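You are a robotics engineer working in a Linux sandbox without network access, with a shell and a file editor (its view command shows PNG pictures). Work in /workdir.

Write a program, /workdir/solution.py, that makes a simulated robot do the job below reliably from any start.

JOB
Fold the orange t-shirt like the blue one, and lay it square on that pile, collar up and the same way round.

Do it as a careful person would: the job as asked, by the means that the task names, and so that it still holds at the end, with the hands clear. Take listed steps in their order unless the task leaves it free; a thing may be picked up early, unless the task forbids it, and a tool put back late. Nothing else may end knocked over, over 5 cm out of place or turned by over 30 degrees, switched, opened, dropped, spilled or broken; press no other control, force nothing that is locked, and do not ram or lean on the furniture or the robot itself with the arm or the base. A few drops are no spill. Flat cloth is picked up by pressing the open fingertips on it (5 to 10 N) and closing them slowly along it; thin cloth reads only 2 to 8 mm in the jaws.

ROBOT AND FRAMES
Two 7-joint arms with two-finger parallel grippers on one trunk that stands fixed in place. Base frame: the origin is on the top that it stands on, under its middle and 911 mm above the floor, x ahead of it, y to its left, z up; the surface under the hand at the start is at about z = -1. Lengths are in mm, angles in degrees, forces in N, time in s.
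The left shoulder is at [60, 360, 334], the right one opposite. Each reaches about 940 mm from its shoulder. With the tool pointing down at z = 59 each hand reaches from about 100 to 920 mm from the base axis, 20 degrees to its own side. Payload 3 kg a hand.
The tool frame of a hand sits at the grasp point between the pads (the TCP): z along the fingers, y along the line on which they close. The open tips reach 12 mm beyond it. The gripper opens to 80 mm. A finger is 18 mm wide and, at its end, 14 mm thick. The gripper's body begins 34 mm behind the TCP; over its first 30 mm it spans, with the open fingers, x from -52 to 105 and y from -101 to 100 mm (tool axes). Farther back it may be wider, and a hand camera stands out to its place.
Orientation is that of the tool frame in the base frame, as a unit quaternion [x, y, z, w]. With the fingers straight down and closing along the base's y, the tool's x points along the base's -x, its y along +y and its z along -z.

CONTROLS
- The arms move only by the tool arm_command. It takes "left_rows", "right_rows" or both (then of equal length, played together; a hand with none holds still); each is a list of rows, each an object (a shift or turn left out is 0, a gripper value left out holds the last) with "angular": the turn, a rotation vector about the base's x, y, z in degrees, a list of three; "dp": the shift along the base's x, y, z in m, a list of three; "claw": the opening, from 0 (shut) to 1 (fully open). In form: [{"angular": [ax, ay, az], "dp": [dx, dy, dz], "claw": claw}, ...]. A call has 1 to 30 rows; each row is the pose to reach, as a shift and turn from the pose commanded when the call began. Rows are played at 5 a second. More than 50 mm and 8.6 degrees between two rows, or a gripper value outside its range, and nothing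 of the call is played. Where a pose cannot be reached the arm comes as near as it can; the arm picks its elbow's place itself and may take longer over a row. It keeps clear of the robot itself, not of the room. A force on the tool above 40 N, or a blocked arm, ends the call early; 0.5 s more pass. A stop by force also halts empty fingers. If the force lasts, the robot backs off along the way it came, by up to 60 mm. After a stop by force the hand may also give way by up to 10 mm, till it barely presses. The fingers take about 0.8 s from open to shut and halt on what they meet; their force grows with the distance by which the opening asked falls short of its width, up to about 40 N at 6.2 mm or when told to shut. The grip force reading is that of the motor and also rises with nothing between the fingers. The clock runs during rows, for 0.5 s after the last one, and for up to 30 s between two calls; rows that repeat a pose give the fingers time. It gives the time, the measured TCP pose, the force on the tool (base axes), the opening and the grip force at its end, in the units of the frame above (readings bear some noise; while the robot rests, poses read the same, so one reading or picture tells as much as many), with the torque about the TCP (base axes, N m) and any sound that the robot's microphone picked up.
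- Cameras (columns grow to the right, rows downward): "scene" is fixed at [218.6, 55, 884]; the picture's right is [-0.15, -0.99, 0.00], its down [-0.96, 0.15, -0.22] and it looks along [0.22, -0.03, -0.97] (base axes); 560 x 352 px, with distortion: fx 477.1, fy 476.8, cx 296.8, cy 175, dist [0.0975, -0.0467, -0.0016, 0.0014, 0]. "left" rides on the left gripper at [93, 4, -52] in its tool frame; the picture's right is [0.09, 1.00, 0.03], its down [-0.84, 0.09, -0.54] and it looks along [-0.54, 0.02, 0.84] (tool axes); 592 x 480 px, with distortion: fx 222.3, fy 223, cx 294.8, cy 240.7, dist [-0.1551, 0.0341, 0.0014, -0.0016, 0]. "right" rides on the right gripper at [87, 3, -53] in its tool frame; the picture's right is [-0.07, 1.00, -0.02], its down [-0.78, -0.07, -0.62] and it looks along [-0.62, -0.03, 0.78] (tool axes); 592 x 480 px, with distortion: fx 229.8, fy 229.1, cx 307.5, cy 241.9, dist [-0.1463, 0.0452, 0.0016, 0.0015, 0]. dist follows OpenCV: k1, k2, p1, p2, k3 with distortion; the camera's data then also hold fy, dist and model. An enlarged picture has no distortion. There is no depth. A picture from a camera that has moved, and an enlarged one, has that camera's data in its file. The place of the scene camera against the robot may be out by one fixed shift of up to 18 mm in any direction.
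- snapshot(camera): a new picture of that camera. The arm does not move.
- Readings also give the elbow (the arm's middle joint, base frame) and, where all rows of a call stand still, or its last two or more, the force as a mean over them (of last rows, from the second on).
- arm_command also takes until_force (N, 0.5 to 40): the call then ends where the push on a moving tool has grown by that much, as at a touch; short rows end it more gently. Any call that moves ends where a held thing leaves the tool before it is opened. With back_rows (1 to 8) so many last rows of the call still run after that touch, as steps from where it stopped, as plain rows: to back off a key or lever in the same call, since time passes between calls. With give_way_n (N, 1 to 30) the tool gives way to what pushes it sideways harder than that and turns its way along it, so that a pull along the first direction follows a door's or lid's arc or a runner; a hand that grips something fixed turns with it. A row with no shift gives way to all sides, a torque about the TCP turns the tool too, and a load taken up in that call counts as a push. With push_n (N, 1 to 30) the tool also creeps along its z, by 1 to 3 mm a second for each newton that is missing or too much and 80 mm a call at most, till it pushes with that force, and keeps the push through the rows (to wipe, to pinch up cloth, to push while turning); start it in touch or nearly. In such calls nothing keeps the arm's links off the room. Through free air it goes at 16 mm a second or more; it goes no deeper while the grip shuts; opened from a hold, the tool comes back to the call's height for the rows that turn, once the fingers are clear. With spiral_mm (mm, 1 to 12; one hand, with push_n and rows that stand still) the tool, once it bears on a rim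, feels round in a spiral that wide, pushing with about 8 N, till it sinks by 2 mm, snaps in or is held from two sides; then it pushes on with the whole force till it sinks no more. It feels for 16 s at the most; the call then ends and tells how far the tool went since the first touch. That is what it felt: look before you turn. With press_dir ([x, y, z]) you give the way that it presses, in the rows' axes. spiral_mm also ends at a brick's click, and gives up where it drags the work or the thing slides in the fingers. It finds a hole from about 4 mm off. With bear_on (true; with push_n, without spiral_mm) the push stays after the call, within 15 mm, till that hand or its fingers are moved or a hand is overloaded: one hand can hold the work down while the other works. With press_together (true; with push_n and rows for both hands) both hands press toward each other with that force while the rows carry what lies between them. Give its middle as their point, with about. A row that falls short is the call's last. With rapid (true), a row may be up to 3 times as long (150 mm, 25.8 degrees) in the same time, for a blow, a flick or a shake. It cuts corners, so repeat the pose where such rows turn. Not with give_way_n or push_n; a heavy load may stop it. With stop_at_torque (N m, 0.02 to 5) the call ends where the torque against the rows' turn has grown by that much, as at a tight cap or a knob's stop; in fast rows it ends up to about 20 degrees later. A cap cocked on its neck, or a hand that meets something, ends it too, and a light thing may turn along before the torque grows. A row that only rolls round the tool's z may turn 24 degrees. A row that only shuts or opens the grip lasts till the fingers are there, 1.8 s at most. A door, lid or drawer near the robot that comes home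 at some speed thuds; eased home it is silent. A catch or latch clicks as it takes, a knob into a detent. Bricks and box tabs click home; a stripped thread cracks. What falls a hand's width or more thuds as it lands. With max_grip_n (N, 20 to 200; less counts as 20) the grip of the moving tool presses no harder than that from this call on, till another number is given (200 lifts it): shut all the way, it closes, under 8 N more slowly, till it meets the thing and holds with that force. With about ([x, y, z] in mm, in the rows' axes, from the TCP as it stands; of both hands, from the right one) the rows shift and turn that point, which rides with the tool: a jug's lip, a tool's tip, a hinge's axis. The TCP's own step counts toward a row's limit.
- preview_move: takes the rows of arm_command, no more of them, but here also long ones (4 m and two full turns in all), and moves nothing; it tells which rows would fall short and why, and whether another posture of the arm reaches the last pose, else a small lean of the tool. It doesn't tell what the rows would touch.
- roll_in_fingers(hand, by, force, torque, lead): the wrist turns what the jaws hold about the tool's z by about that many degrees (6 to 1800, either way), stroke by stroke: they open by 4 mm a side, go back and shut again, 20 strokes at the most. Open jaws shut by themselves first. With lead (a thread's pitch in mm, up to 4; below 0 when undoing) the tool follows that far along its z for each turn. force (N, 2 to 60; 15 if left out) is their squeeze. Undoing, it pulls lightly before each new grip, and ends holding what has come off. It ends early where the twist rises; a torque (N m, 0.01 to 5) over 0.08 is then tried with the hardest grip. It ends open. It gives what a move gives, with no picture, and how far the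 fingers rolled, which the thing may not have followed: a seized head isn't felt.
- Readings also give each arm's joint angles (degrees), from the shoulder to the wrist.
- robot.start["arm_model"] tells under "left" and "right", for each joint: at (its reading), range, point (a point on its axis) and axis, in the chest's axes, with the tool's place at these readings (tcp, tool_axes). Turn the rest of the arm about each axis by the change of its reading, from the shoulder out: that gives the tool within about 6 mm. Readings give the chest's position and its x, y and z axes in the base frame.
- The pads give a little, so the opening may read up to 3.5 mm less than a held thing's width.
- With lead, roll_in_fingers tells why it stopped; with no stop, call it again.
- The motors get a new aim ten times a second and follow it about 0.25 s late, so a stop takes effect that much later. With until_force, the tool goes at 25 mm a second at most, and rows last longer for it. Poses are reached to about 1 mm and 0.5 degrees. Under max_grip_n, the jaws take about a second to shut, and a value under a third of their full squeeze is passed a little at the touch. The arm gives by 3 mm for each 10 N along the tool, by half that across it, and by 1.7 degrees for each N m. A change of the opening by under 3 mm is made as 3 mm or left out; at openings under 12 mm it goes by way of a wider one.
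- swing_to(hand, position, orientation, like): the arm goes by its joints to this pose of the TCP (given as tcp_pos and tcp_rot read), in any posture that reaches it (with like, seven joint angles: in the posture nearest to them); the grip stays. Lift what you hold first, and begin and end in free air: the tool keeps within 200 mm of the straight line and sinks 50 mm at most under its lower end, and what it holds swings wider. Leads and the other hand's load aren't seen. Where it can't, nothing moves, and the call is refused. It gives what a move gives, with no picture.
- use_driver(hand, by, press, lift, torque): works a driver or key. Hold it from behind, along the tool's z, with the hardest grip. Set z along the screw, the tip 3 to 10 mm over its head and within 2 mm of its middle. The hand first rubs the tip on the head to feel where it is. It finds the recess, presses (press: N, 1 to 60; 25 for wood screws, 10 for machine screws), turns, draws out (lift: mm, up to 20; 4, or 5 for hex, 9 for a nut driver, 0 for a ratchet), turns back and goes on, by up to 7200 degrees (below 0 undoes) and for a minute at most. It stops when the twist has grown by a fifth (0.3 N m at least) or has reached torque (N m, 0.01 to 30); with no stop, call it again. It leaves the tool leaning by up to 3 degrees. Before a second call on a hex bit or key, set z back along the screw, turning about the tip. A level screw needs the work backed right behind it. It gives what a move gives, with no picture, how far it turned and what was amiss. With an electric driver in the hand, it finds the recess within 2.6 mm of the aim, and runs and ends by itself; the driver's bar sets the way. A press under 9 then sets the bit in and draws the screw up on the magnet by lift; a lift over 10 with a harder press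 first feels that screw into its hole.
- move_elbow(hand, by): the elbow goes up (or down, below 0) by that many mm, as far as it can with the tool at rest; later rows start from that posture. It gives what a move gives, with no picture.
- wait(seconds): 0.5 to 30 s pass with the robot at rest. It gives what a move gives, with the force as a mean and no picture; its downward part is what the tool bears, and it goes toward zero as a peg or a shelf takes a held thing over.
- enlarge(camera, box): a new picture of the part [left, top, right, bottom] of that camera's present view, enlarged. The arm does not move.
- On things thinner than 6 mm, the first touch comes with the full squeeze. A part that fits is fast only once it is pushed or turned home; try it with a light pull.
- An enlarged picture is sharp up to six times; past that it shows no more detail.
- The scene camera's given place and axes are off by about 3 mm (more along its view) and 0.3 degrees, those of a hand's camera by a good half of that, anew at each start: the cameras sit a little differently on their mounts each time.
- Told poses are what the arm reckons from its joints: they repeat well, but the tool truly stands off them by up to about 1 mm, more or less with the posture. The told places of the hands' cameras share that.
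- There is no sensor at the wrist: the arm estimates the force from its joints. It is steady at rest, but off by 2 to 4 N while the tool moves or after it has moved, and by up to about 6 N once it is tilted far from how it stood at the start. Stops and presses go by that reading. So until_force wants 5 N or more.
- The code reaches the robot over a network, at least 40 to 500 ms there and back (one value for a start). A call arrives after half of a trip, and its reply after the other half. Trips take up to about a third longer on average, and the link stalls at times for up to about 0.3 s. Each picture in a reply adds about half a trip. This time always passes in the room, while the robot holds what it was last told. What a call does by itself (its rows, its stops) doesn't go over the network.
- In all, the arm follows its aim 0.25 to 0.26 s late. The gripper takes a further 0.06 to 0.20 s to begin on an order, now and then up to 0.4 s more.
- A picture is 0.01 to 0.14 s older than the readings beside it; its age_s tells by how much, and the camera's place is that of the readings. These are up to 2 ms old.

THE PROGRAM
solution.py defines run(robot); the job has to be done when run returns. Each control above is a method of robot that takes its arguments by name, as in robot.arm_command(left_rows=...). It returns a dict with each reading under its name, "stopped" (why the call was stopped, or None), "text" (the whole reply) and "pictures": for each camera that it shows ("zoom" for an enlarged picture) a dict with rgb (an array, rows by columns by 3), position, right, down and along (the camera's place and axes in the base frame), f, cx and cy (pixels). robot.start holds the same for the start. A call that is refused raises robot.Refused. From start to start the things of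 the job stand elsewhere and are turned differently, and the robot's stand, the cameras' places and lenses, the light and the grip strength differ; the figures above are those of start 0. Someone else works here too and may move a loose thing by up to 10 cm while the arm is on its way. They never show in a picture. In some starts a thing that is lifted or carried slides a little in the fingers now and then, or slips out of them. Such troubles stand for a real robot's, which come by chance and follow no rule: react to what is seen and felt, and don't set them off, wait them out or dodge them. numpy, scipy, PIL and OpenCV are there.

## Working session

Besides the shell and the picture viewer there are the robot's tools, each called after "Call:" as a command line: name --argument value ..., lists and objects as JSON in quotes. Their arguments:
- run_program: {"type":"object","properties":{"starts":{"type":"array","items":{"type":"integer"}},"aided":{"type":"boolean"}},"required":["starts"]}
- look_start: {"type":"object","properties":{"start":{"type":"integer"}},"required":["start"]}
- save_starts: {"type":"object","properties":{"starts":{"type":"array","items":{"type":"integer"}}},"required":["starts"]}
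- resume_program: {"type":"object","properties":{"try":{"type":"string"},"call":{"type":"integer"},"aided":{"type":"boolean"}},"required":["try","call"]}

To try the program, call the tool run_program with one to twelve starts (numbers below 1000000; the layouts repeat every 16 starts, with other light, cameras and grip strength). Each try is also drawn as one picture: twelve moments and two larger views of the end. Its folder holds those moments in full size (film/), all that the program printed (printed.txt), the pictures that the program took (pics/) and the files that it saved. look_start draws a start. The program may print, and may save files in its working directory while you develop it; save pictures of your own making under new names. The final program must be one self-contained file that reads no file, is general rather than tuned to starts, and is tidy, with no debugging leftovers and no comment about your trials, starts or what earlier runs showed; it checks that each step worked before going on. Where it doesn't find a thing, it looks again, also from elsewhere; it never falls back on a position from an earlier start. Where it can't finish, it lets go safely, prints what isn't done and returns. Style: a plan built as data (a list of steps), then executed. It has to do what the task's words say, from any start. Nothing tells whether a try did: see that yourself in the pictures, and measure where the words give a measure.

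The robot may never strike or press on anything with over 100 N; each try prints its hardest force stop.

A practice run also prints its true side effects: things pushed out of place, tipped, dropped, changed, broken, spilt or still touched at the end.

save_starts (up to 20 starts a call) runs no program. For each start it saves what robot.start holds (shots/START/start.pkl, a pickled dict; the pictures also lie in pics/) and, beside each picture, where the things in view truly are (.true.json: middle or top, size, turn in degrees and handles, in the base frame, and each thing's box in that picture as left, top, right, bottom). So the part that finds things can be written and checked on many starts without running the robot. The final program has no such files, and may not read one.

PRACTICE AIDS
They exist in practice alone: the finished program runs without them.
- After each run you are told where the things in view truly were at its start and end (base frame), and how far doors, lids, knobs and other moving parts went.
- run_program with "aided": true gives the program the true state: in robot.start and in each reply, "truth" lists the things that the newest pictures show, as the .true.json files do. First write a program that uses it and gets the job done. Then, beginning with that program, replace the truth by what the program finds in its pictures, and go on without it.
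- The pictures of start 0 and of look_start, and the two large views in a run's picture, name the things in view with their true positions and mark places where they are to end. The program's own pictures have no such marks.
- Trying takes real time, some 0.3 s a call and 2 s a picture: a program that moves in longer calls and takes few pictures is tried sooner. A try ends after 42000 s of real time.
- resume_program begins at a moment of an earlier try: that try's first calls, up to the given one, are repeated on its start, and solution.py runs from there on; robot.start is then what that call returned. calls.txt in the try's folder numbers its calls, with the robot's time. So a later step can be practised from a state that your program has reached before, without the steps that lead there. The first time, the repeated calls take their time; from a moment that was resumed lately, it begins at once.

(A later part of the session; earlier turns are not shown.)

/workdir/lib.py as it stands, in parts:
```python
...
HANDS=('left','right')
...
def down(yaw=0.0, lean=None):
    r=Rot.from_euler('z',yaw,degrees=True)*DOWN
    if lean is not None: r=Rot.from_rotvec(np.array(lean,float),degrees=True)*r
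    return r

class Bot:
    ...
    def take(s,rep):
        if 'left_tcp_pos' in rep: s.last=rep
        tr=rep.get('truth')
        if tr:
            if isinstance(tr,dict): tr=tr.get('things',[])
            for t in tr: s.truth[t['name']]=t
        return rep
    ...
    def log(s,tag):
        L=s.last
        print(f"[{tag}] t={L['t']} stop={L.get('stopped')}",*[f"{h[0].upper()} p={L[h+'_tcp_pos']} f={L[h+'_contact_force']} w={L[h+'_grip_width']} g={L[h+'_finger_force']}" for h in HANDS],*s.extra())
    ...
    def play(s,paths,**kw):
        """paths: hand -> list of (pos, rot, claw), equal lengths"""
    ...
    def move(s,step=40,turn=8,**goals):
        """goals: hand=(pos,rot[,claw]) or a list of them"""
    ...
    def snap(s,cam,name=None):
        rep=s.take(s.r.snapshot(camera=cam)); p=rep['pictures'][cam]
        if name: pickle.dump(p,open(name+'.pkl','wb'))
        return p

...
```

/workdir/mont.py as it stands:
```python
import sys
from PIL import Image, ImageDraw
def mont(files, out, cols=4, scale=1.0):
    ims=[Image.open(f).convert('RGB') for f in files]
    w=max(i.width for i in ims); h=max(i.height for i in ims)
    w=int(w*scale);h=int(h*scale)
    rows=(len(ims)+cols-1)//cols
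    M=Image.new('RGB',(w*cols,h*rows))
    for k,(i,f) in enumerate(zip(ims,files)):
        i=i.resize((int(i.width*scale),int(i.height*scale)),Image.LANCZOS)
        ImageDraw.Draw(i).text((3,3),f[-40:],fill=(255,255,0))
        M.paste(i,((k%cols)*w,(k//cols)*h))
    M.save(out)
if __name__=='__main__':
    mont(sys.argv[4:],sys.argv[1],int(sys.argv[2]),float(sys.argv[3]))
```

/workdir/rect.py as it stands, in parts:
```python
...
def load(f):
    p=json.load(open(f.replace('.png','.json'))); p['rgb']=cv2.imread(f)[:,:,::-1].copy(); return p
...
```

View /workdir/m1.png

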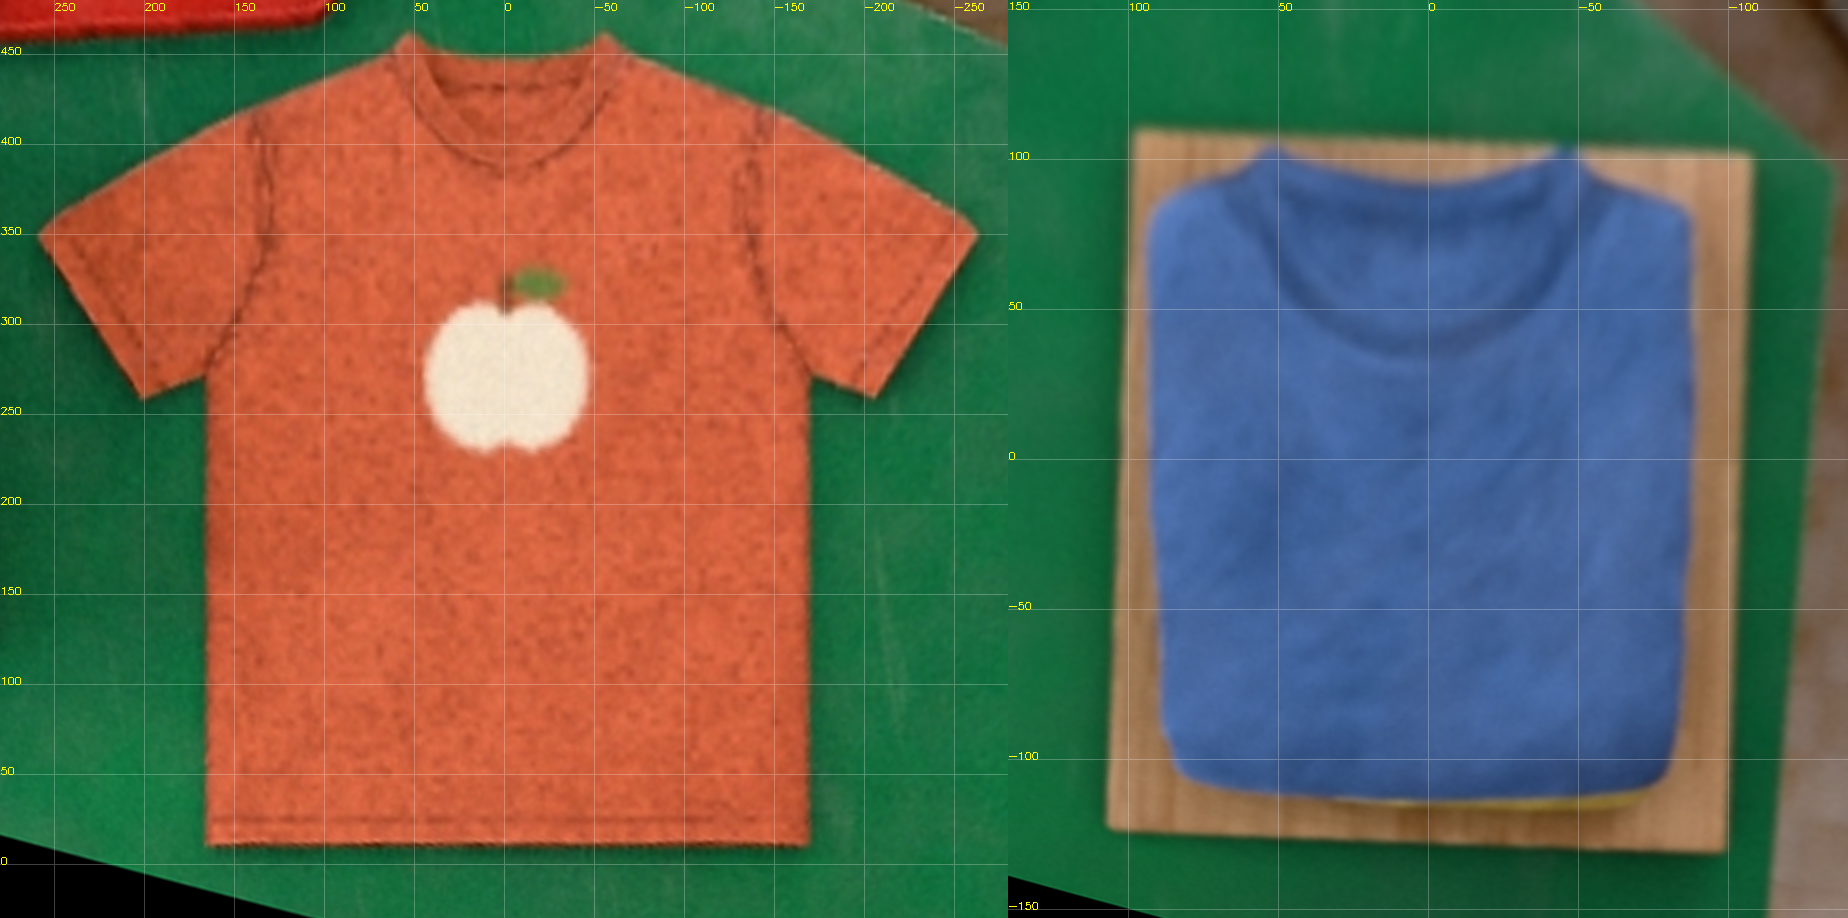

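```bash
cd /workdir; python3 - <<'E'
import pickle
d={i:pickle.load(open(f'shots/{i}/start.pkl','rb'))['left_tcp_pos'][0] for i in range(16)}
open('ids.py','w').write('IDS='+repr({float(v):k for k,v in d.items()})+'\n')
E
cat >> lib.py <<'E'

class Frame:
    def __init__(s,o,yaw):
        s.o=np.array(o,float); s.yaw=yaw; a=np.radians(yaw)
        s.u=np.array([np.cos(a),np.sin(a),0]); s.v=np.array([-np.sin(a),np.cos(a),0])
    def __call__(s,u,v,z=0): return s.o+u*s.u+v*s.v+[0,0,z]
    def inv(s,p): d=np.array(p)-s.o; return np.array([d@s.u,d@s.v,d[...,2]]).T
def true_frame(b):
    T=b.truth['orange t-shirt']
    c=np.array(T['own_corners']); neck=np.array(T['neck']); hem=(c[0]+c[1])/2; hem[2]=neck[2]-2
    u=neck-hem
    return Frame(hem,np.degrees(np.arctan2(u[1],u[0])))
def pinch(b,hs=HANDS,n=5,push=7):
    b.play({h:[(*b.cmd[h],c) for c in [b.claw[h]]*2+list(np.linspace(b.claw[h],0,n+1))] for h in hs},push_n=push); b.log('pinch')
E
cat > e3.py <<'E'
def run(robot):
    b=Bot(robot); sid=IDS.get(robot.start['left_tcp_pos'][0]); t0=time.time()
    F=true_frame(b); print('frame',F.o,F.yaw)
    UH={'left':410,'right':13}; ST={'left':1,'right':-1}
    def line(pts,step=25,claw=None,**kw):
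        b.move(step=step,**{h:[(F(UH[h]+ST[h]*st,v,z),down(F.yaw,F.u*lean),claw) for v,z,lean,st in pts] for h in HANDS},**kw)
    def grab(v):
        line([(v,120,0,0),(v,25,0,0)],45,0.5); line([(v,14,0,0)],6); b.log('down'); pinch(b)
    def look():
        b.move(left=(F(330,330,300),down(F.yaw)),right=(F(230,0,330),down(F.yaw+70,-F.u*20))); b.snap('right'); b.snap('scene')
    grab(-88)
    if sid==4:
        line([(-88,40,0,2),(-60,200,0,4),(-90,375,0,4)],35); b.log('up'); b.snap('scene')
        line([(90,185,0,4)],25); b.log('half'); b.snap('right'); b.snap('left')
        line([(55,172,0,4),(-78,28,-12,4)],18); b.log('laid'); b.snap('right'); b.snap('left')
        line([(-78,28,-12,4)],claw=.4); line([(-90,120,0,4)],30)
    else:
        line([(-88,40,0,2),(30,195,0,4)],35); b.log('up'); b.snap('right');b.snap('left')
        line([(-140,26,-12,4)],20); b.log('laid'); b.snap('right'); b.snap('left')
        line([(-140,26,-12,4)],claw=.4); line([(-150,120,0,4)],30)
        look(); T=b.truth['orange t-shirt']; print(F.inv(T['own_corners']),F.inv(T['neck']))
        d=F.inv(T['neck'])[1]
        grab(88+d)
        line([(80+d,40,0,2),(-88+d,188,0,4)],25); b.log('up'); b.snap('right');b.snap('left')
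        line([(-55+d,172,0,4),(78+d,28,12,4)],18); b.log('laid'); b.snap('right'); b.snap('left')
        line([(78+d,28,12,4)],claw=.4); line([(90+d,120,0,4)],30)
    look()
    T=b.truth['orange t-shirt']; print(T,F.inv(T['own_corners']),F.inv(T['neck']),time.time()-t0)
E
cat lib.py ids.py e3.py > solution.py
```

```text
(no output)
```

Call:
run_program --starts '[4,12]' --aided true

```text
start 4: the program ran to its end; ended at 31 s after 16 calls; force stops 0; side effects: none; picture: runs/004_start4/film.png
truly, at the start (base frame, mm): orange t-shirt middle [479.0, 159.0, -7.0], its own corners (two of the hem, then the upper outer ends) [[266.0, 348.0, -8.0], [231.0, 17.0, -7.0], [567.0, -104.0, -7.0], [619.0, 398.0, -7.0]], the middle of its top edge [681.0, 138.0, -8.0], 100% lying open; splint basket middle [528.0, 573.0, 33.0], turned -89.0 degrees; folded blue t-shirt middle [355.0, -274.0, 28.0]; folded yellow t-shirt middle [350.0, -281.0, 8.0]; linen board middle [354.0, -278.0, -6.0], turned -82.0 degrees; coffee strainer middle [784.0, 420.0, 12.0], turned -3.0 degrees
truly, at the end (base frame, mm): orange t-shirt middle [475.0, 151.0, -2.0], its own corners (two of the hem, then the upper outer ends) [[254.0, 206.0, -8.0], [244.0, 151.0, -8.0], [591.0, 199.0, 6.0], [567.0, 114.0, -9.0]], the middle of its top edge [674.0, 128.0, -8.0], 54% lying open; splint basket middle [528.0, 573.0, 33.0], turned -89.0 degrees; coffee strainer middle [784.0, 420.0, 12.0], turned -3.0 degrees; spreader disc middle [777.0, 288.0, 0.0], turned -3.0 degrees; coil spring middle [842.0, 355.0, 2.0], turned -3.0 degrees; red tray middle [846.0, 351.0, -4.0], turned -3.0 degrees; pump stem middle [909.0, 408.0, 46.0], turned -3.0 degrees; percolator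 lid middle [901.0, 290.0, 14.0], turned -3.0 degrees
frame [248.5 182.5 -10. ] -5.874500973677214
[down] t=4.7 stop=None L p=[647.5, 53.2, 5.7] f=[0.7, 1.0, 5.4] w=40.1 g=0.1 R p=[252.1, 93.9, 5.6] f=[0.7, 0.6, 5.3] w=40.1 g=0.1
[pinch] t=9.0 stop=None L p=[648.4, 52.9, 6.0] f=[1.2, 1.4, 7.5] w=3.1 g=32.9 R p=[252.9, 94.4, 5.6] f=[1.0, 0.6, 7.4] w=3.4 g=33.1
[up] t=12.3 stop=None L p=[649.9, 50.1, 361.0] f=[0.9, 1.3, -1.8] w=3.1 g=32.8 R p=[248.1, 90.5, 362.0] f=[2.2, 2.6, 0.1] w=3.4 g=33.5
[half] t=16.1 stop=None L p=[667.8, 229.9, 171.1] f=[-0.7, 0.3, -1.4] w=3.1 g=32.9 R p=[266.0, 270.9, 172.2] f=[2.7, 0.9, -0.6] w=3.4 g=33.7
[laid] t=21.0 stop=None L p=[651.5, 63.1, 14.3] f=[-0.1, 0.0, 0.0] w=3.1 g=33.2 R p=[248.8, 102.9, 15.4] f=[2.6, 1.0, 2.1] w=3.1 g=33.0
{'name': 'orange t-shirt', 'centre': [475.0, 151.0, -2.0], 'corners': [[681.0, 195.0, 2.0], [259.0, 267.0, 4.0], [237.0, 89.0, 4.0], [656.0, 43.0, 5.0]], 'top_z': 16.0, 'own_corners': [[254.0, 206.0, -8.0], [244.0, 151.0, -8.0], [591.0, 199.0, 6.0], [567.0, 114.0, -9.0]], 'lies_open': 0.54, 'neck': [674.0, 128.0, -8.0]} [[  3.06589527  23.93951307   2.        ]
 [ -1.25234807 -31.79515096   2.        ]
 [339.01257707  51.46817061  16.        ]
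 [323.83835048 -35.54184518   1.        ]] [428.84353851 -10.66393355   2.        ] 193.82155919075012

start 12: the program ran to its end; ended at 50 s after 28 calls; force stops 0; side effects: none; picture: runs/004_start12/film.png
truly, at the start (base frame, mm): orange t-shirt middle [463.0, 142.0, 0.0], its own corners (two of the hem, then the upper outer ends) [[220.0, 291.0, 0.0], [244.0, -41.0, 0.0], [596.0, -101.0, 0.0], [558.0, 401.0, 3.0]], the middle of its top edge [665.0, 157.0, 0.0], 100% lying open; splint basket middle [596.0, 519.0, 40.0], turned -88.0 degrees; oregano shaker middle [880.0, -69.0, 44.0], turned 171.0 degrees; folded blue t-shirt middle [294.0, -202.0, 35.0]
truly, at the end (base frame, mm): orange t-shirt middle [462.0, 81.0, 5.0], its own corners (two of the hem, then the upper outer ends) [[235.0, 97.0, -1.0], [238.0, 36.0, -1.0], [565.0, 140.0, -1.0], [574.0, 45.0, 3.0]], the middle of its top edge [661.0, 98.0, 0.0], 55% lying open; splint basket middle [596.0, 519.0, 40.0], turned -88.0 degrees
frame [232. 125.  -2.] 4.22664647426765
[down] t=4.4 stop=None L p=[647.7, 67.6, 12.6] f=[-1.4, 2.6, 1.3] w=40.1 g=0.0 R p=[252.0, 38.6, 13.2] f=[-1.4, -1.5, 2.7] w=40.1 g=0.1
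[pinch] t=9.0 stop=None L p=[648.0, 67.2, 12.2] f=[-0.1, 2.2, 6.7] w=3.4 g=23.1 R p=[252.2, 38.9, 12.8] f=[-1.4, -2.6, 11.0] w=3.7 g=21.3
[up] t=11.2 stop=None L p=[641.2, 185.8, 188.0] f=[-2.1, 2.1, -2.0] w=3.4 g=22.8 R p=[238.3, 155.3, 190.1] f=[2.1, -0.5, 1.2] w=3.7 g=21.9
[laid] t=14.7 stop=None L p=[654.0, 16.5, 19.4] f=[-2.2, 2.5, -0.4] w=3.4 g=23.1 R p=[250.6, -14.8, 21.7] f=[2.2, -0.7, 1.3] w=3.7 g=21.4
[[ -4.18949857  92.56051049   6.        ]
 [ -0.72320096 -91.19472013   1.        ]
 [334.04974918 -11.65182698   1.        ]
 [342.99302733 177.20266139   4.        ]] [427.72960893 -73.72504083   2.        ]
[down] t=26.9 stop=None L p=[640.3, 169.4, 12.0] f=[-2.2, 3.1, 7.0] w=40.1 g=0.0 R p=[244.1, 140.3, 12.6] f=[-1.0, -2.4, 8.7] w=39.4 g=0.1
[pinch] t=34.7 stop=None L p=[640.7, 169.0, 12.1] f=[-2.8, 2.6, 8.3] w=6.1 g=2.8 R p=[244.1, 139.7, 12.7] f=[-0.3, -0.4, 6.9] w=3.7 g=16.1
[up] t=38.2 stop=None L p=[656.0, -3.7, 181.1] f=[-3.7, 4.0, -1.4] w=3.7 g=23.0 R p=[252.1, -35.5, 182.9] f=[0.0, -0.2, 0.3] w=3.7 g=15.8
[laid] t=42.7 stop=None L p=[642.9, 160.0, 20.6] f=[-2.5, 1.2, -1.8] w=3.7 g=22.8 R p=[240.0, 129.4, 23.2] f=[0.1, -0.9, 2.7] w=3.7 g=15.5
{'name': 'orange t-shirt', 'centre': [462.0, 81.0, 5.0], 'corners': [[659.0, 4.0, 5.0], [647.0, 176.0, 21.0], [229.0, 150.0, 9.0], [242.0, -26.0, 11.0]], 'top_z': 24.0, 'own_corners': [[235.0, 97.0, -1.0], [238.0, 36.0, -1.0], [565.0, 140.0, -1.0], [574.0, 45.0, 3.0]], 'lies_open': 0.55, 'neck': [661.0, 98.0, 0.0]} [[   0.92818468  -28.14495467    1.        ]
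 [  -0.57579694  -89.20015952    1.        ]
 [ 333.19987289   -9.58356435    1.        ]
 [ 335.17370482 -104.98851175    5.        ]] [425.84329814 -58.54473017   2.        ] 325.3955919742584
```

```bash
cd /workdir; ls -l --time-style=full-iso runs/004_start*/film.png; python3 mont.py m1.png 3 0.9 $(ls runs/004_start4/pics/*.png | tail -6);  python3 mont.py m2.png 3 0.9 $(ls runs/004_start12/pics/*.png | tail -6)
```

```text
-rw-r--r-- 1 agent agent 1559253 1970-01-01 00:00:00.000000000 +0000 runs/004_start12/film.png
-rw-r--r-- 1 agent agent 1297304 1970-01-01 00:00:00.000000000 +0000 runs/004_start4/film.png
```

View /workdir/m1.png

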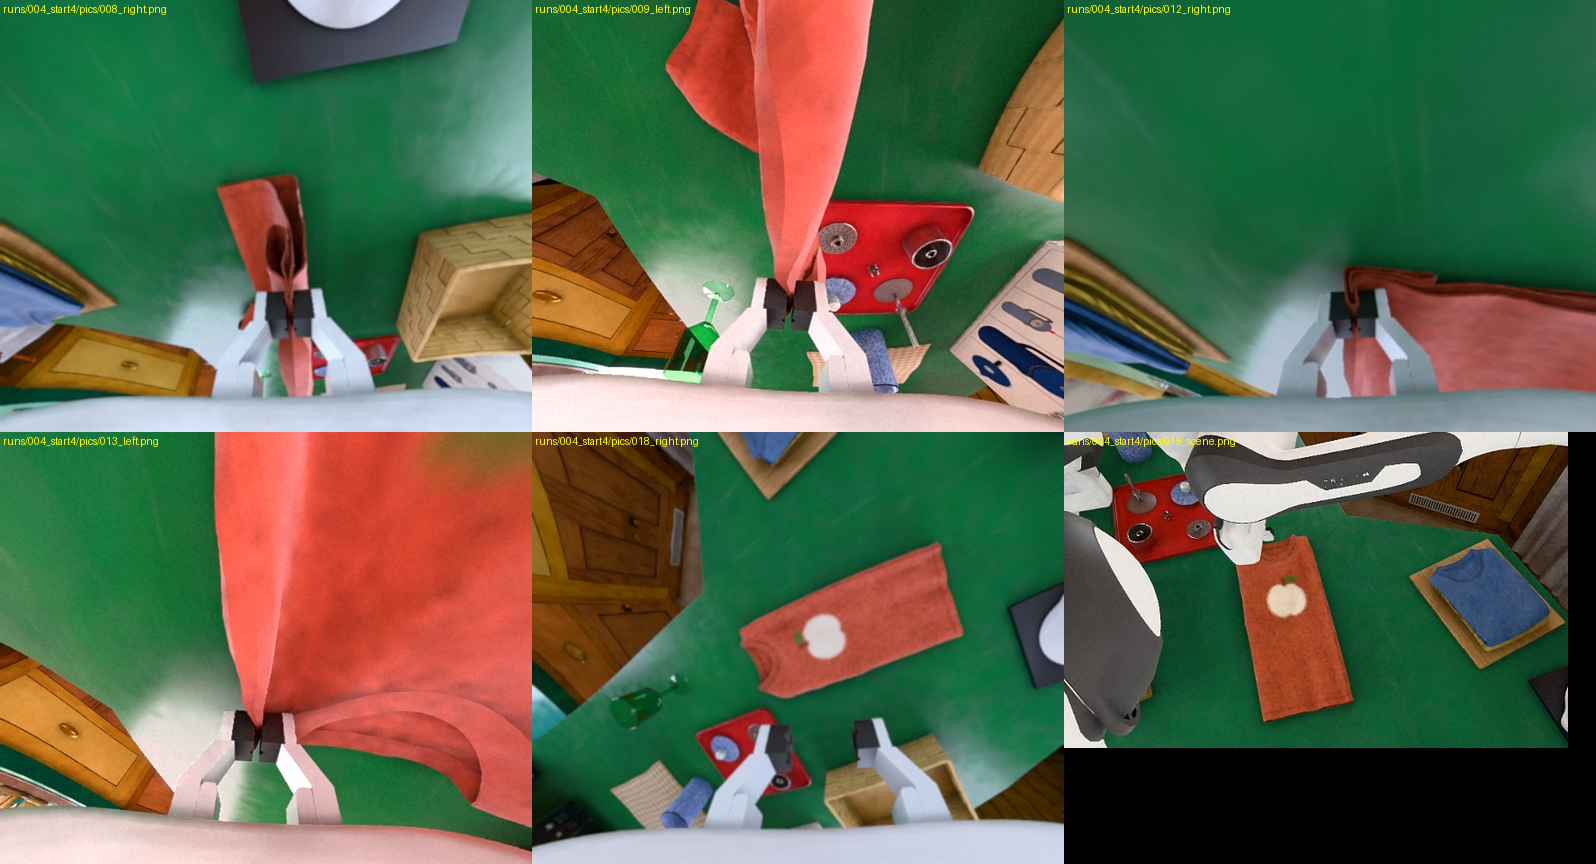

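View /workdir/m2.png

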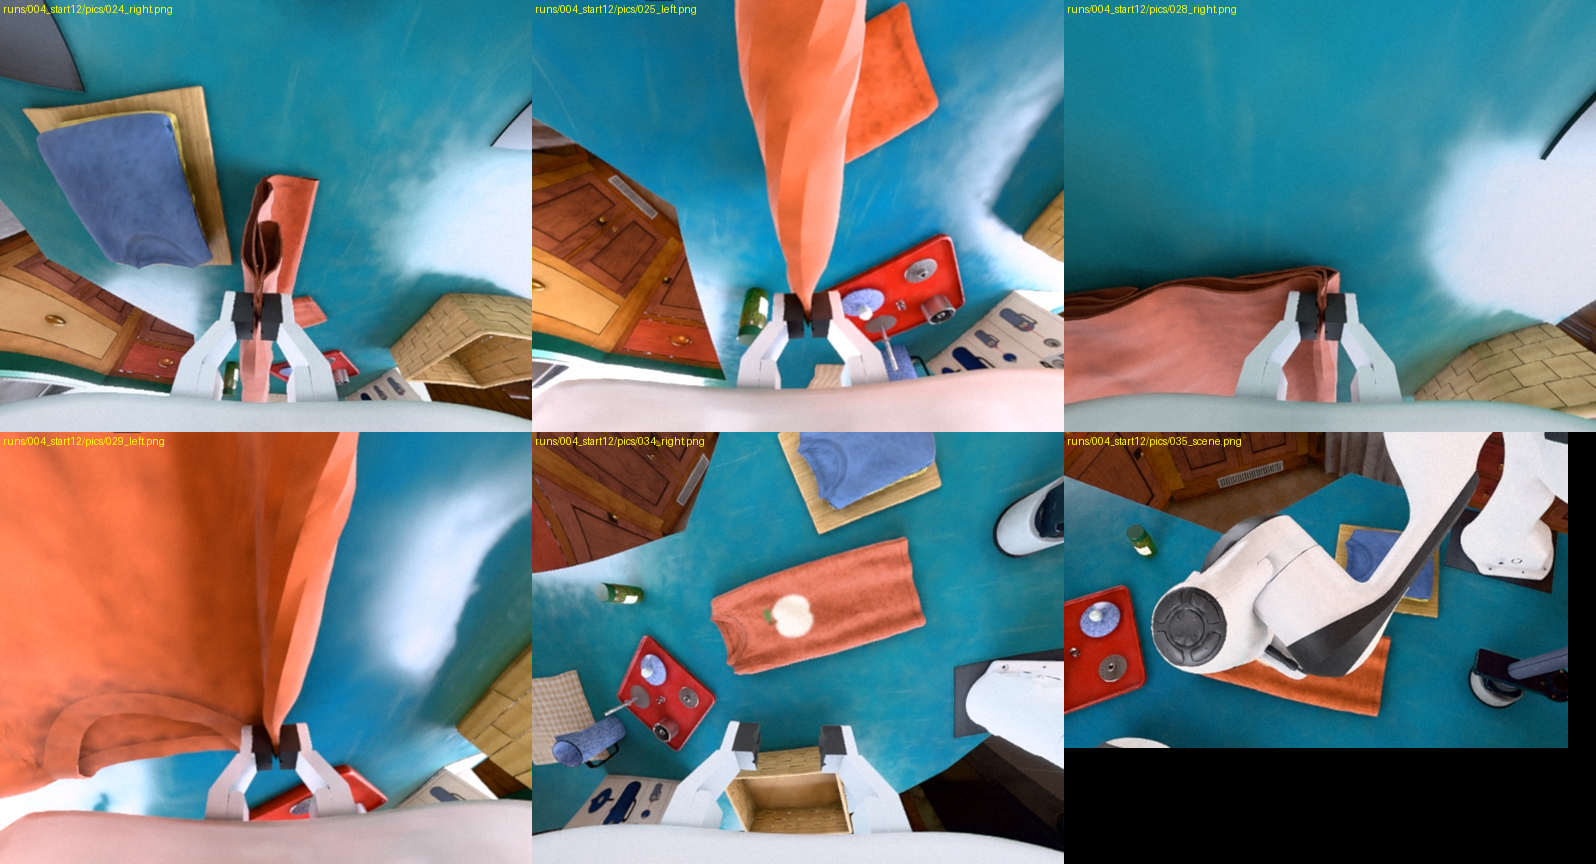

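```bash
cd /workdir; cat > e4.py <<'E'
import re
def run(robot):
    b=Bot(robot)
    b.move(right=([480,-400,250],down(90)),left=([450,0,250],down(-90))); b.log('s')
    def pv(h,poses,show=False):
        p0,r0=b.cmd[h]
        rows=[{'dp':((np.array(q)-p0)/1000).tolist(),'angular':(r*r0.inv()).as_rotvec(degrees=True).tolist()} for q,r in poses]
        rep=robot.preview_move(**{h+'_rows':rows})
        if show: print({k:v for k,v in rep.items()})
        m=re.search(r'row (\d+)',rep['text'])
        return (np.round(poses[int(m.group(1))-1][0]).tolist(),rep['text'][m.end():m.end()+60]) if m else 'ok'
    first=True
    for z in (70,260):
      for side in (0,25,45):
        for lean in (0,20,40):
            r=Rot.from_rotvec([0,lean,0],degrees=True)*down(90,[side,0,0])
            print('R z',z,'side',side,'lean',lean,pv('right',[([x,-370,z],r) for x in [480]+list(range(400,140,-10))],first)); first=False
    b.move(right=([500,-560,350],down(40)))
    for y in (-250,-300,-350):
      for side in (0,30):
        for lean in (0,20):
            r=Rot.from_rotvec([0,lean,0],degrees=True)*down(-90,[-side,0,0])
            print('L y',y,'side',side,'lean',lean,pv('left',[([x,y,70],r) for x in list(range(400,140,-10))]))
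E
cat lib.py ids.py e4.py > solution.py
```

```text
(no output)
```

Call:
run_program --starts '[4]' --aided true

```text
start 4: the program ran to its end; ended at 20 s after 32 calls; force stops 0; side effects: none; picture: runs/005_start4/film.png
truly, at the start (base frame, mm): orange t-shirt middle [479.0, 159.0, -7.0], its own corners (two of the hem, then the upper outer ends) [[266.0, 348.0, -8.0], [231.0, 17.0, -7.0], [567.0, -104.0, -7.0], [619.0, 398.0, -7.0]], the middle of its top edge [681.0, 138.0, -8.0], 100% lying open; splint basket middle [528.0, 573.0, 33.0], turned -89.0 degrees; folded blue t-shirt middle [355.0, -274.0, 28.0]; folded yellow t-shirt middle [350.0, -281.0, 8.0]; linen board middle [354.0, -278.0, -6.0], turned -82.0 degrees; coffee strainer middle [784.0, 420.0, 12.0], turned -3.0 degrees
truly, at the end (base frame, mm): orange t-shirt middle [479.0, 159.0, -7.0], its own corners (two of the hem, then the upper outer ends) [[266.0, 348.0, -8.0], [231.0, 17.0, -7.0], [567.0, -104.0, -7.0], [619.0, 398.0, -7.0]], the middle of its top edge [681.0, 138.0, -8.0], 100% lying open; folded blue t-shirt middle [355.0, -274.0, 28.0]; folded yellow t-shirt middle [350.0, -281.0, 8.0]; linen board middle [354.0, -278.0, -6.0], turned -82.0 degrees
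ld meet')
R z 70 side 25 lean 40 ([200, -370, 70], ", 23, 24, 25, 26, 27 (row 22: the arm would meet the robot's")
R z 70 side 45 lean 0 ([250, -370, 70], ', 18, 19, 20, 21, 22, 23, 24, 25, 26, 27 (row 17: joint 4 at')
R z 70 side 45 lean 20 ([230, -370, 70], ', 20, 21, 22, 23, 24, 25, 26, 27 (row 19: the arm would meet')
R z 70 side 45 lean 40 ([200, -370, 70], ", 23, 24, 25, 26, 27 (row 22: the arm would meet the robot's")
R z 260 side 0 lean 0 ([270, -370, 260], ', 16, 17, 18, 19, 20, 21, 22, 23, 24, 25, 26, 27 (row 15: th')
R z 260 side 0 lean 20 ([210, -370, 260], ', 22, 23, 24, 25, 26, 27 (row 21: the arm would meet the rob')
R z 260 side 0 lean 40 ([180, -370, 260], ", 25, 26, 27 (row 24: the arm would meet the robot's body; s")
R z 260 side 25 lean 0 ([250, -370, 260], ', 18, 19, 20, 21, 22, 23, 24, 25, 26, 27 (row 17: the arm wo')
R z 260 side 25 lean 20 ([210, -370, 260], ', 22, 23, 24, 25, 26, 27 (row 21: the arm would meet the rob')
R z 260 side 25 lean 40 ([170, -370, 260], ", 26, 27 (row 25: the arm would meet the robot's body; short")
R z 260 side 45 lean 0 ([220, -370, 260], ', 21, 22, 23, 24, 25, 26, 27 (row 20: the arm would meet the')
R z 260 side 45 lean 20 ([190, -370, 260], ", 24, 25, 26, 27 (row 23: the arm would meet the robot's bod")
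R z 260 side 45 lean 40 ([170, -370, 260], ", 26, 27 (row 25: the arm would meet the robot's body; short")
L y -250 side 0 lean 0 ([200, -250, 70], ", 22, 23, 24, 25, 26 (row 21: the arm would meet the robot's")
L y -250 side 0 lean 20 ([170, -250, 70], ", 25, 26 (row 24: the arm would meet the robot's body; short")
L y -250 side 30 lean 0 ok
L y -250 side 30 lean 20 ok
L y -300 side 0 lean 0 ([250, -300, 70], ', 17, 18, 19, 20, 21, 22, 23, 24, 25, 26 (row 16: the arm wo')
L y -300 side 0 lean 20 ([220, -300, 70], ', 20, 21, 22, 23, 24, 25, 26 (row 19: the arm would meet the')
L y -300 side 30 lean 0 ([230, -300, 70], ', 19, 20, 21, 22, 23, 24, 25, 26 (row 18: the arm would meet')
L y -300 side 30 lean 20 ([210, -300, 70], ', 21, 22, 23, 24, 25, 26 (row 20: the arm would meet the rob')
L y -350 side 0 lean 0 ([260, -350, 70], ', 16, 17, 18, 19, 20, 21, 22, 23, 24, 25, 26 (row 15: the ar')
L y -350 side 0 lean 20 ([400, -350, 70], ', 2, 3, 18, 19, 20, 21, 22, 23, 24, 25, 26 (row 1: the arm i')
L y -350 side 30 lean 0 ([250, -350, 70], ', 17, 18, 19, 20, 21, 22, 23, 24, 25, 26 (row 16: the arm wo')
L y -350 side 30 lean 20 ([230, -350, 70], ', 19, 20, 21, 22, 23, 24, 25, 26 (row 18: the arm would meet')
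```

```bash
cd /workdir; cut -c1-1300 runs/005_start4/printed.txt
```

```text
[s] t=3.9 stop=None L p=[450.4, 0.8, 250.0] f=[1.1, 1.5, -0.3] w=79.9 g=0.1 R p=[480.1, -399.4, 250.0] f=[1.1, 2.3, 0.6] w=79.9 g=0.0
{'stopped': None, 'text': 'right hand would fall short: row 12, 13, 14, 15, 16, 17, 18, 19, 20, 21, 22, 23, 24, 25, 26, 27 (row 12: joint 4 at its end (1 is at the shoulder); short by 5.0 mm and 0.0 degrees; no clear posture reaches the last pose from here)', 'right hand would fall short': 'row 12, 13, 14, 15, 16, 17, 18, 19, 20, 21, 22, 23, 24, 25, 26, 27 (row 12: joint 4 at its end (1 is at the shoulder); short by 5.0 mm and 0.0 degrees; no clear posture reaches the last pose from here)', 'truth': [{'name': 'orange t-shirt', 'centre': [479.0, 159.0, -7.0], 'corners': [[619.0, 398.0, -7.0], [266.0, 348.0, -8.0], [231.0, 17.0, -7.0], [567.0, -104.0, -7.0]], 'top_z': -1.0, 'own_corners': [[266.0, 348.0, -8.0], [231.0, 17.0, -7.0], [567.0, -104.0, -7.0], [619.0, 398.0, -7.0]], 'lies_open': 1.0, 'neck': [681.0, 138.0, -8.0]}, {'name': 'folded blue t-shirt', 'centre': [355.0, -274.0, 28.0], 'corners': [[457.0, -352.0, 35.0], [428.0, -168.0, 33.0], [232.0, -226.0, 30.0], [254.0, -363.0, 30.0]], 'top_z': 39.0}, {'name': 'folded yellow t-shirt', 'centre': [350.0, -281.0, 8.0], 'corners': [[448.0, -363.0, 15.0], [427.0, -180.0, 16.0], [230.0, -227.0, 11.0], [246.0, -365.0, 10.0]], 'top_z': 18.0}, {'name': 'linen board', 'centre': [354.0, -278.0, -6.0], 'size': [230.0, 260.0, 8.0], 'yaw':
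R z 70 side 0 lean 0 ([300, -370, 70], ', 13, 14, 15, 16, 17, 18, 19, 20, 21, 22, 23, 24, 25, 26, 27')
R z 70 side 0 lean 20 ([240, -370, 70], ', 19, 20, 21, 22, 23, 24, 25, 26, 27 (row 18: the arm would ')
R z 70 side 0 lean 40 ([200, -370, 70], ", 23, 24, 25, 26, 27 (row 22: the arm would meet the robot's")
R z 70 side 25 lean 0 ([280, -370, 70], ', 15, 16, 17, 18, 19, 20, 21, 22, 23, 24, 25, 26, 27 (row 14')
R z 70 side 25 lean 20 ([230, -370, 70], ', 20, 21, 22, 23, 24, 25, 26, 27 (row 19: the arm would meet')
R z 70 side 25 lean 40 ([200, -370, 70], ", 23, 24, 25, 26, 27 (row 22: the arm would meet the robot's")
R z 70 side 45 lean 0 ([250, -370, 70], ', 18, 19, 20, 21, 22, 23, 24, 25, 26, 27 (row 17: joint 4 at')
R z 70 side 45 lean 20 ([230, -370, 70], ', 20, 21, 22, 23, 24, 25, 26, 27 (row 19: the arm would meet')
R z 70 side 45 lean 40 ([200, -370, 70], ", 23, 24, 25, 26, 27 (row 22: the arm would meet the robot's")
R z 260 side 0 lean 0 ([270, -370, 260], ', 16, 17, 18, 19, 20, 21, 22, 23, 24, 25, 26, 27 (row 15: th')
R z 260 side 0 lean 20 ([210, -370, 260], ', 22, 23, 24, 25, 26, 27 (row 21: the arm would meet the rob')
R z 260 side 0 lean 40 ([180, -370, 260], ", 25, 26, 27 (row 24: the arm would meet the robot's body; s")
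R z 260 side 25 lean 0 ([250, -370, 260], ', 18, 19, 20, 21, 22, 23, 24, 25, 26, 27 (row 17: the arm wo')
R z 260 side 25 lean 20 ([210, -370, 260], ', 22, 23, 24, 25, 26, 27 (row 21: the arm would meet the rob')
R z 260 side 25 lean 40 ([170, -370, 260], ", 26, 27 (row 25: the arm would meet the robot's body; short")
R z 260 side 45 lean 0 ([220, -370, 260], ', 21, 22, 23, 24, 25, 26, 27 (row 20: the arm would meet the')
R z 260 side 45 lean 20 ([190, -370, 260], ", 24, 25, 26, 27 (row 23: the arm would meet the robot's bod")
R z 260 side 45 lean 40 ([170, -370, 260], ", 26, 27 (row 25: the arm would meet the robot's body; short")
L y -250 side 0 lean 0 ([200, -250, 70], ", 22, 23, 24, 25, 26 (row 21: the arm would meet the robot's")
L y -250 side 0 lean 20 ([170, -250, 70], ", 25, 26 (row 24: the arm would meet the robot's body; short")
L y -250 side 30 lean 0 ok
L y -250 side 30 lean 20 ok
L y -300 side 0 lean 0 ([250, -300, 70], ', 17, 18, 19, 20, 21, 22, 23, 24, 25, 26 (row 16: the arm wo')
L y -300 side 0 lean 20 ([220, -300, 70], ', 20, 21, 22, 23, 24, 25, 26 (row 19: the arm would meet the')
L y -300 side 30 lean 0 ([230, -300, 70], ', 19, 20, 21, 22, 23, 24, 25, 26 (row 18: the arm would meet')
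L y -300 side 30 lean 20 ([210, -300, 70], ', 21, 22, 23, 24, 25, 26 (row 20: the arm would meet the rob')
L y -350 side 0 lean 0 ([260, -350, 70], ', 16, 17, 18, 19, 20, 21, 22, 23, 24, 25, 26 (row 15: the ar')
L y -350 side 0 lean 20 ([400, -350, 70], ', 2, 3, 18, 19, 20, 21, 22, 23, 24, 25, 26 (row 1: the arm i')
L y -350 side 30 lean 0 ([250, -350, 70], ', 17, 18, 19, 20, 21, 22, 23, 24, 25, 26 (row 16: the arm wo')
L y -350 side 30 lean 20 ([230, -350, 70], ', 19, 20, 21, 22, 23, 24, 25, 26 (row 18: the arm would meet')
```

```bash
cd /workdir; cat > e5.py <<'E'
def run(robot):
    b=Bot(robot); t0=time.time()
    F=Frame([248.5,178,-10],-6.6); P=Frame([244,-291,36],9)
    S={'left':1,'right':-1}
    def pose(F,h,u,z,half=70,side=10,lean=0):
        return (F(u,S[h]*half,z),Rot.from_rotvec(F.v*lean,degrees=True)*down(F.yaw-90*S[h],-F.u*S[h]*side))
    def line(F,pts,step=25,claw=None,**kw):
        b.move(step=step,**{h:[(*pose(F,h,*p),claw) for p in pts] for h in HANDS},**kw)
    line(F,[(217,200,140),(217,40)],45,0.75); line(F,[(217,18)],6); b.log('down'); pinch(b,n=6)
    b.snap('left'); b.snap('right')
    line(F,[(217,60,71),(217,270,72)],25); b.log('up'); b.snap('left'); b.snap('right'); b.snap('scene')
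    line(P,[(260,225,72),(260,195,72)],30); b.log('over'); b.snap('scene')
    line(P,[(200,180,72),(15,35,72,10,20)],15); b.log('laid'); b.snap('left'); b.snap('right')
    line(P,[(15,35,72,10,20)],claw=.5); line(P,[(30,120,72,10,20)],25); b.log('off')
    b.move(left=([450,200,300],down(-45)),right=(P(170,0,260),down(P.yaw+60))); b.snap('right','final'); b.snap('scene')
    T=b.truth['orange t-shirt']; print(T,P.inv(T['own_corners']),P.inv(T['neck']),b.truth['folded blue t-shirt'],time.time()-t0)
E
cat lib.py ids.py e5.py > solution.py; tail -3 runs/004_start4/calls.txt
```

```text
14 29.9 s arm_command
15 30.3 s snapshot
16 30.9 s snapshot
```

Call:
resume_program --try "004_start4" --call 16 --aided true

```text
start 4: the program ran to its end; ended at 73 s after 19 calls; force stops 0; side effects: none; picture: runs/006_start4/film.png
truly, at the start (base frame, mm): orange t-shirt middle [479.0, 159.0, -7.0], its own corners (two of the hem, then the upper outer ends) [[266.0, 348.0, -8.0], [231.0, 17.0, -7.0], [567.0, -104.0, -7.0], [619.0, 398.0, -7.0]], the middle of its top edge [681.0, 138.0, -8.0], 100% lying open; splint basket middle [528.0, 573.0, 33.0], turned -89.0 degrees; folded blue t-shirt middle [355.0, -274.0, 28.0]; folded yellow t-shirt middle [350.0, -281.0, 8.0]; linen board middle [354.0, -278.0, -6.0], turned -82.0 degrees; coffee strainer middle [784.0, 420.0, 12.0], turned -3.0 degrees
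truly, at the end (base frame, mm): orange t-shirt middle [328.0, -277.0, 48.0], its own corners (two of the hem, then the upper outer ends) [[421.0, -234.0, 48.0], [445.0, -316.0, 47.0], [359.0, -224.0, 52.0], [378.0, -270.0, 43.0]], the middle of its top edge [439.0, -260.0, 46.0], 30% lying open; folded blue t-shirt middle [354.0, -274.0, 26.0]; folded yellow t-shirt middle [350.0, -281.0, 8.0]; linen board middle [354.0, -278.0, -6.0], turned -82.0 degrees
[down] t=37.8 stop=None L p=[471.3, 222.9, 9.4] f=[1.4, -0.7, 1.3] w=60.2 g=0.0 R p=[455.5, 84.4, 8.7] f=[0.2, 1.1, 3.8] w=60.2 g=0.1
[pinch] t=47.1 stop=None L p=[471.7, 222.6, 7.5] f=[2.3, 0.9, 6.5] w=6.1 g=19.8 R p=[456.4, 85.1, 8.0] f=[1.8, 0.7, 7.2] w=8.8 g=7.7
[up] t=51.6 stop=None L p=[471.0, 224.1, 256.5] f=[1.4, -0.9, -1.6] w=6.1 g=19.5 R p=[455.4, 81.1, 257.0] f=[0.5, 2.9, -0.8] w=8.5 g=6.4
[over] t=57.6 stop=None L p=[488.6, -180.0, 227.7] f=[1.9, -1.2, -0.3] w=6.1 g=19.4 R p=[511.0, -321.7, 227.3] f=[0.7, 1.6, 0.3] w=8.5 g=6.7
[laid] t=63.7 stop=None L p=[246.8, -217.5, 68.2] f=[2.5, -1.3, -1.1] w=5.4 g=32.8 R p=[269.4, -360.4, 67.1] f=[1.4, 2.6, 1.4] w=8.5 g=6.0
[off] t=68.2 stop=None L p=[261.5, -215.5, 153.0] f=[1.8, 1.1, 0.1] w=40.5 g=0.1 R p=[284.3, -357.5, 152.4] f=[2.6, 1.5, -1.5] w=40.5 g=0.1
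{'name': 'orange t-shirt', 'centre': [328.0, -277.0, 48.0], 'corners': [[442.0, -368.0, 39.0], [410.0, -175.0, 57.0], [225.0, -200.0, 48.0], [250.0, -387.0, 53.0]], 'top_z': 74.0, 'own_corners': [[421.0, -234.0, 48.0], [445.0, -316.0, 47.0], [359.0, -224.0, 52.0], [378.0, -270.0, 43.0]], 'lies_open': 0.3, 'neck': [439.0, -260.0, 46.0]} [[183.73760079  28.6093351   12.        ]
 [194.61449483 -56.13553599  11.        ]
 [124.06526833  48.18515534  16.        ]
 [135.63536141  -0.22076316   7.        ]] [1.97448695e+02 1.13617876e-01 1.00000000e+01] {'name': 'folded blue t-shirt', 'centre': [354.0, -274.0, 26.0], 'corners': [[452.0, -353.0, 18.0], [428.0, -168.0, 31.0], [231.0, -226.0, 25.0], [255.0, -363.0, 26.0]], 'top_z': 38.0} 390.3453018665314
```

```bash
cd /workdir; python3 mont.py m1.png 4 0.8 $(ls runs/006_start4/pics/*.png | tail -10)
```

```text
(no output)
```

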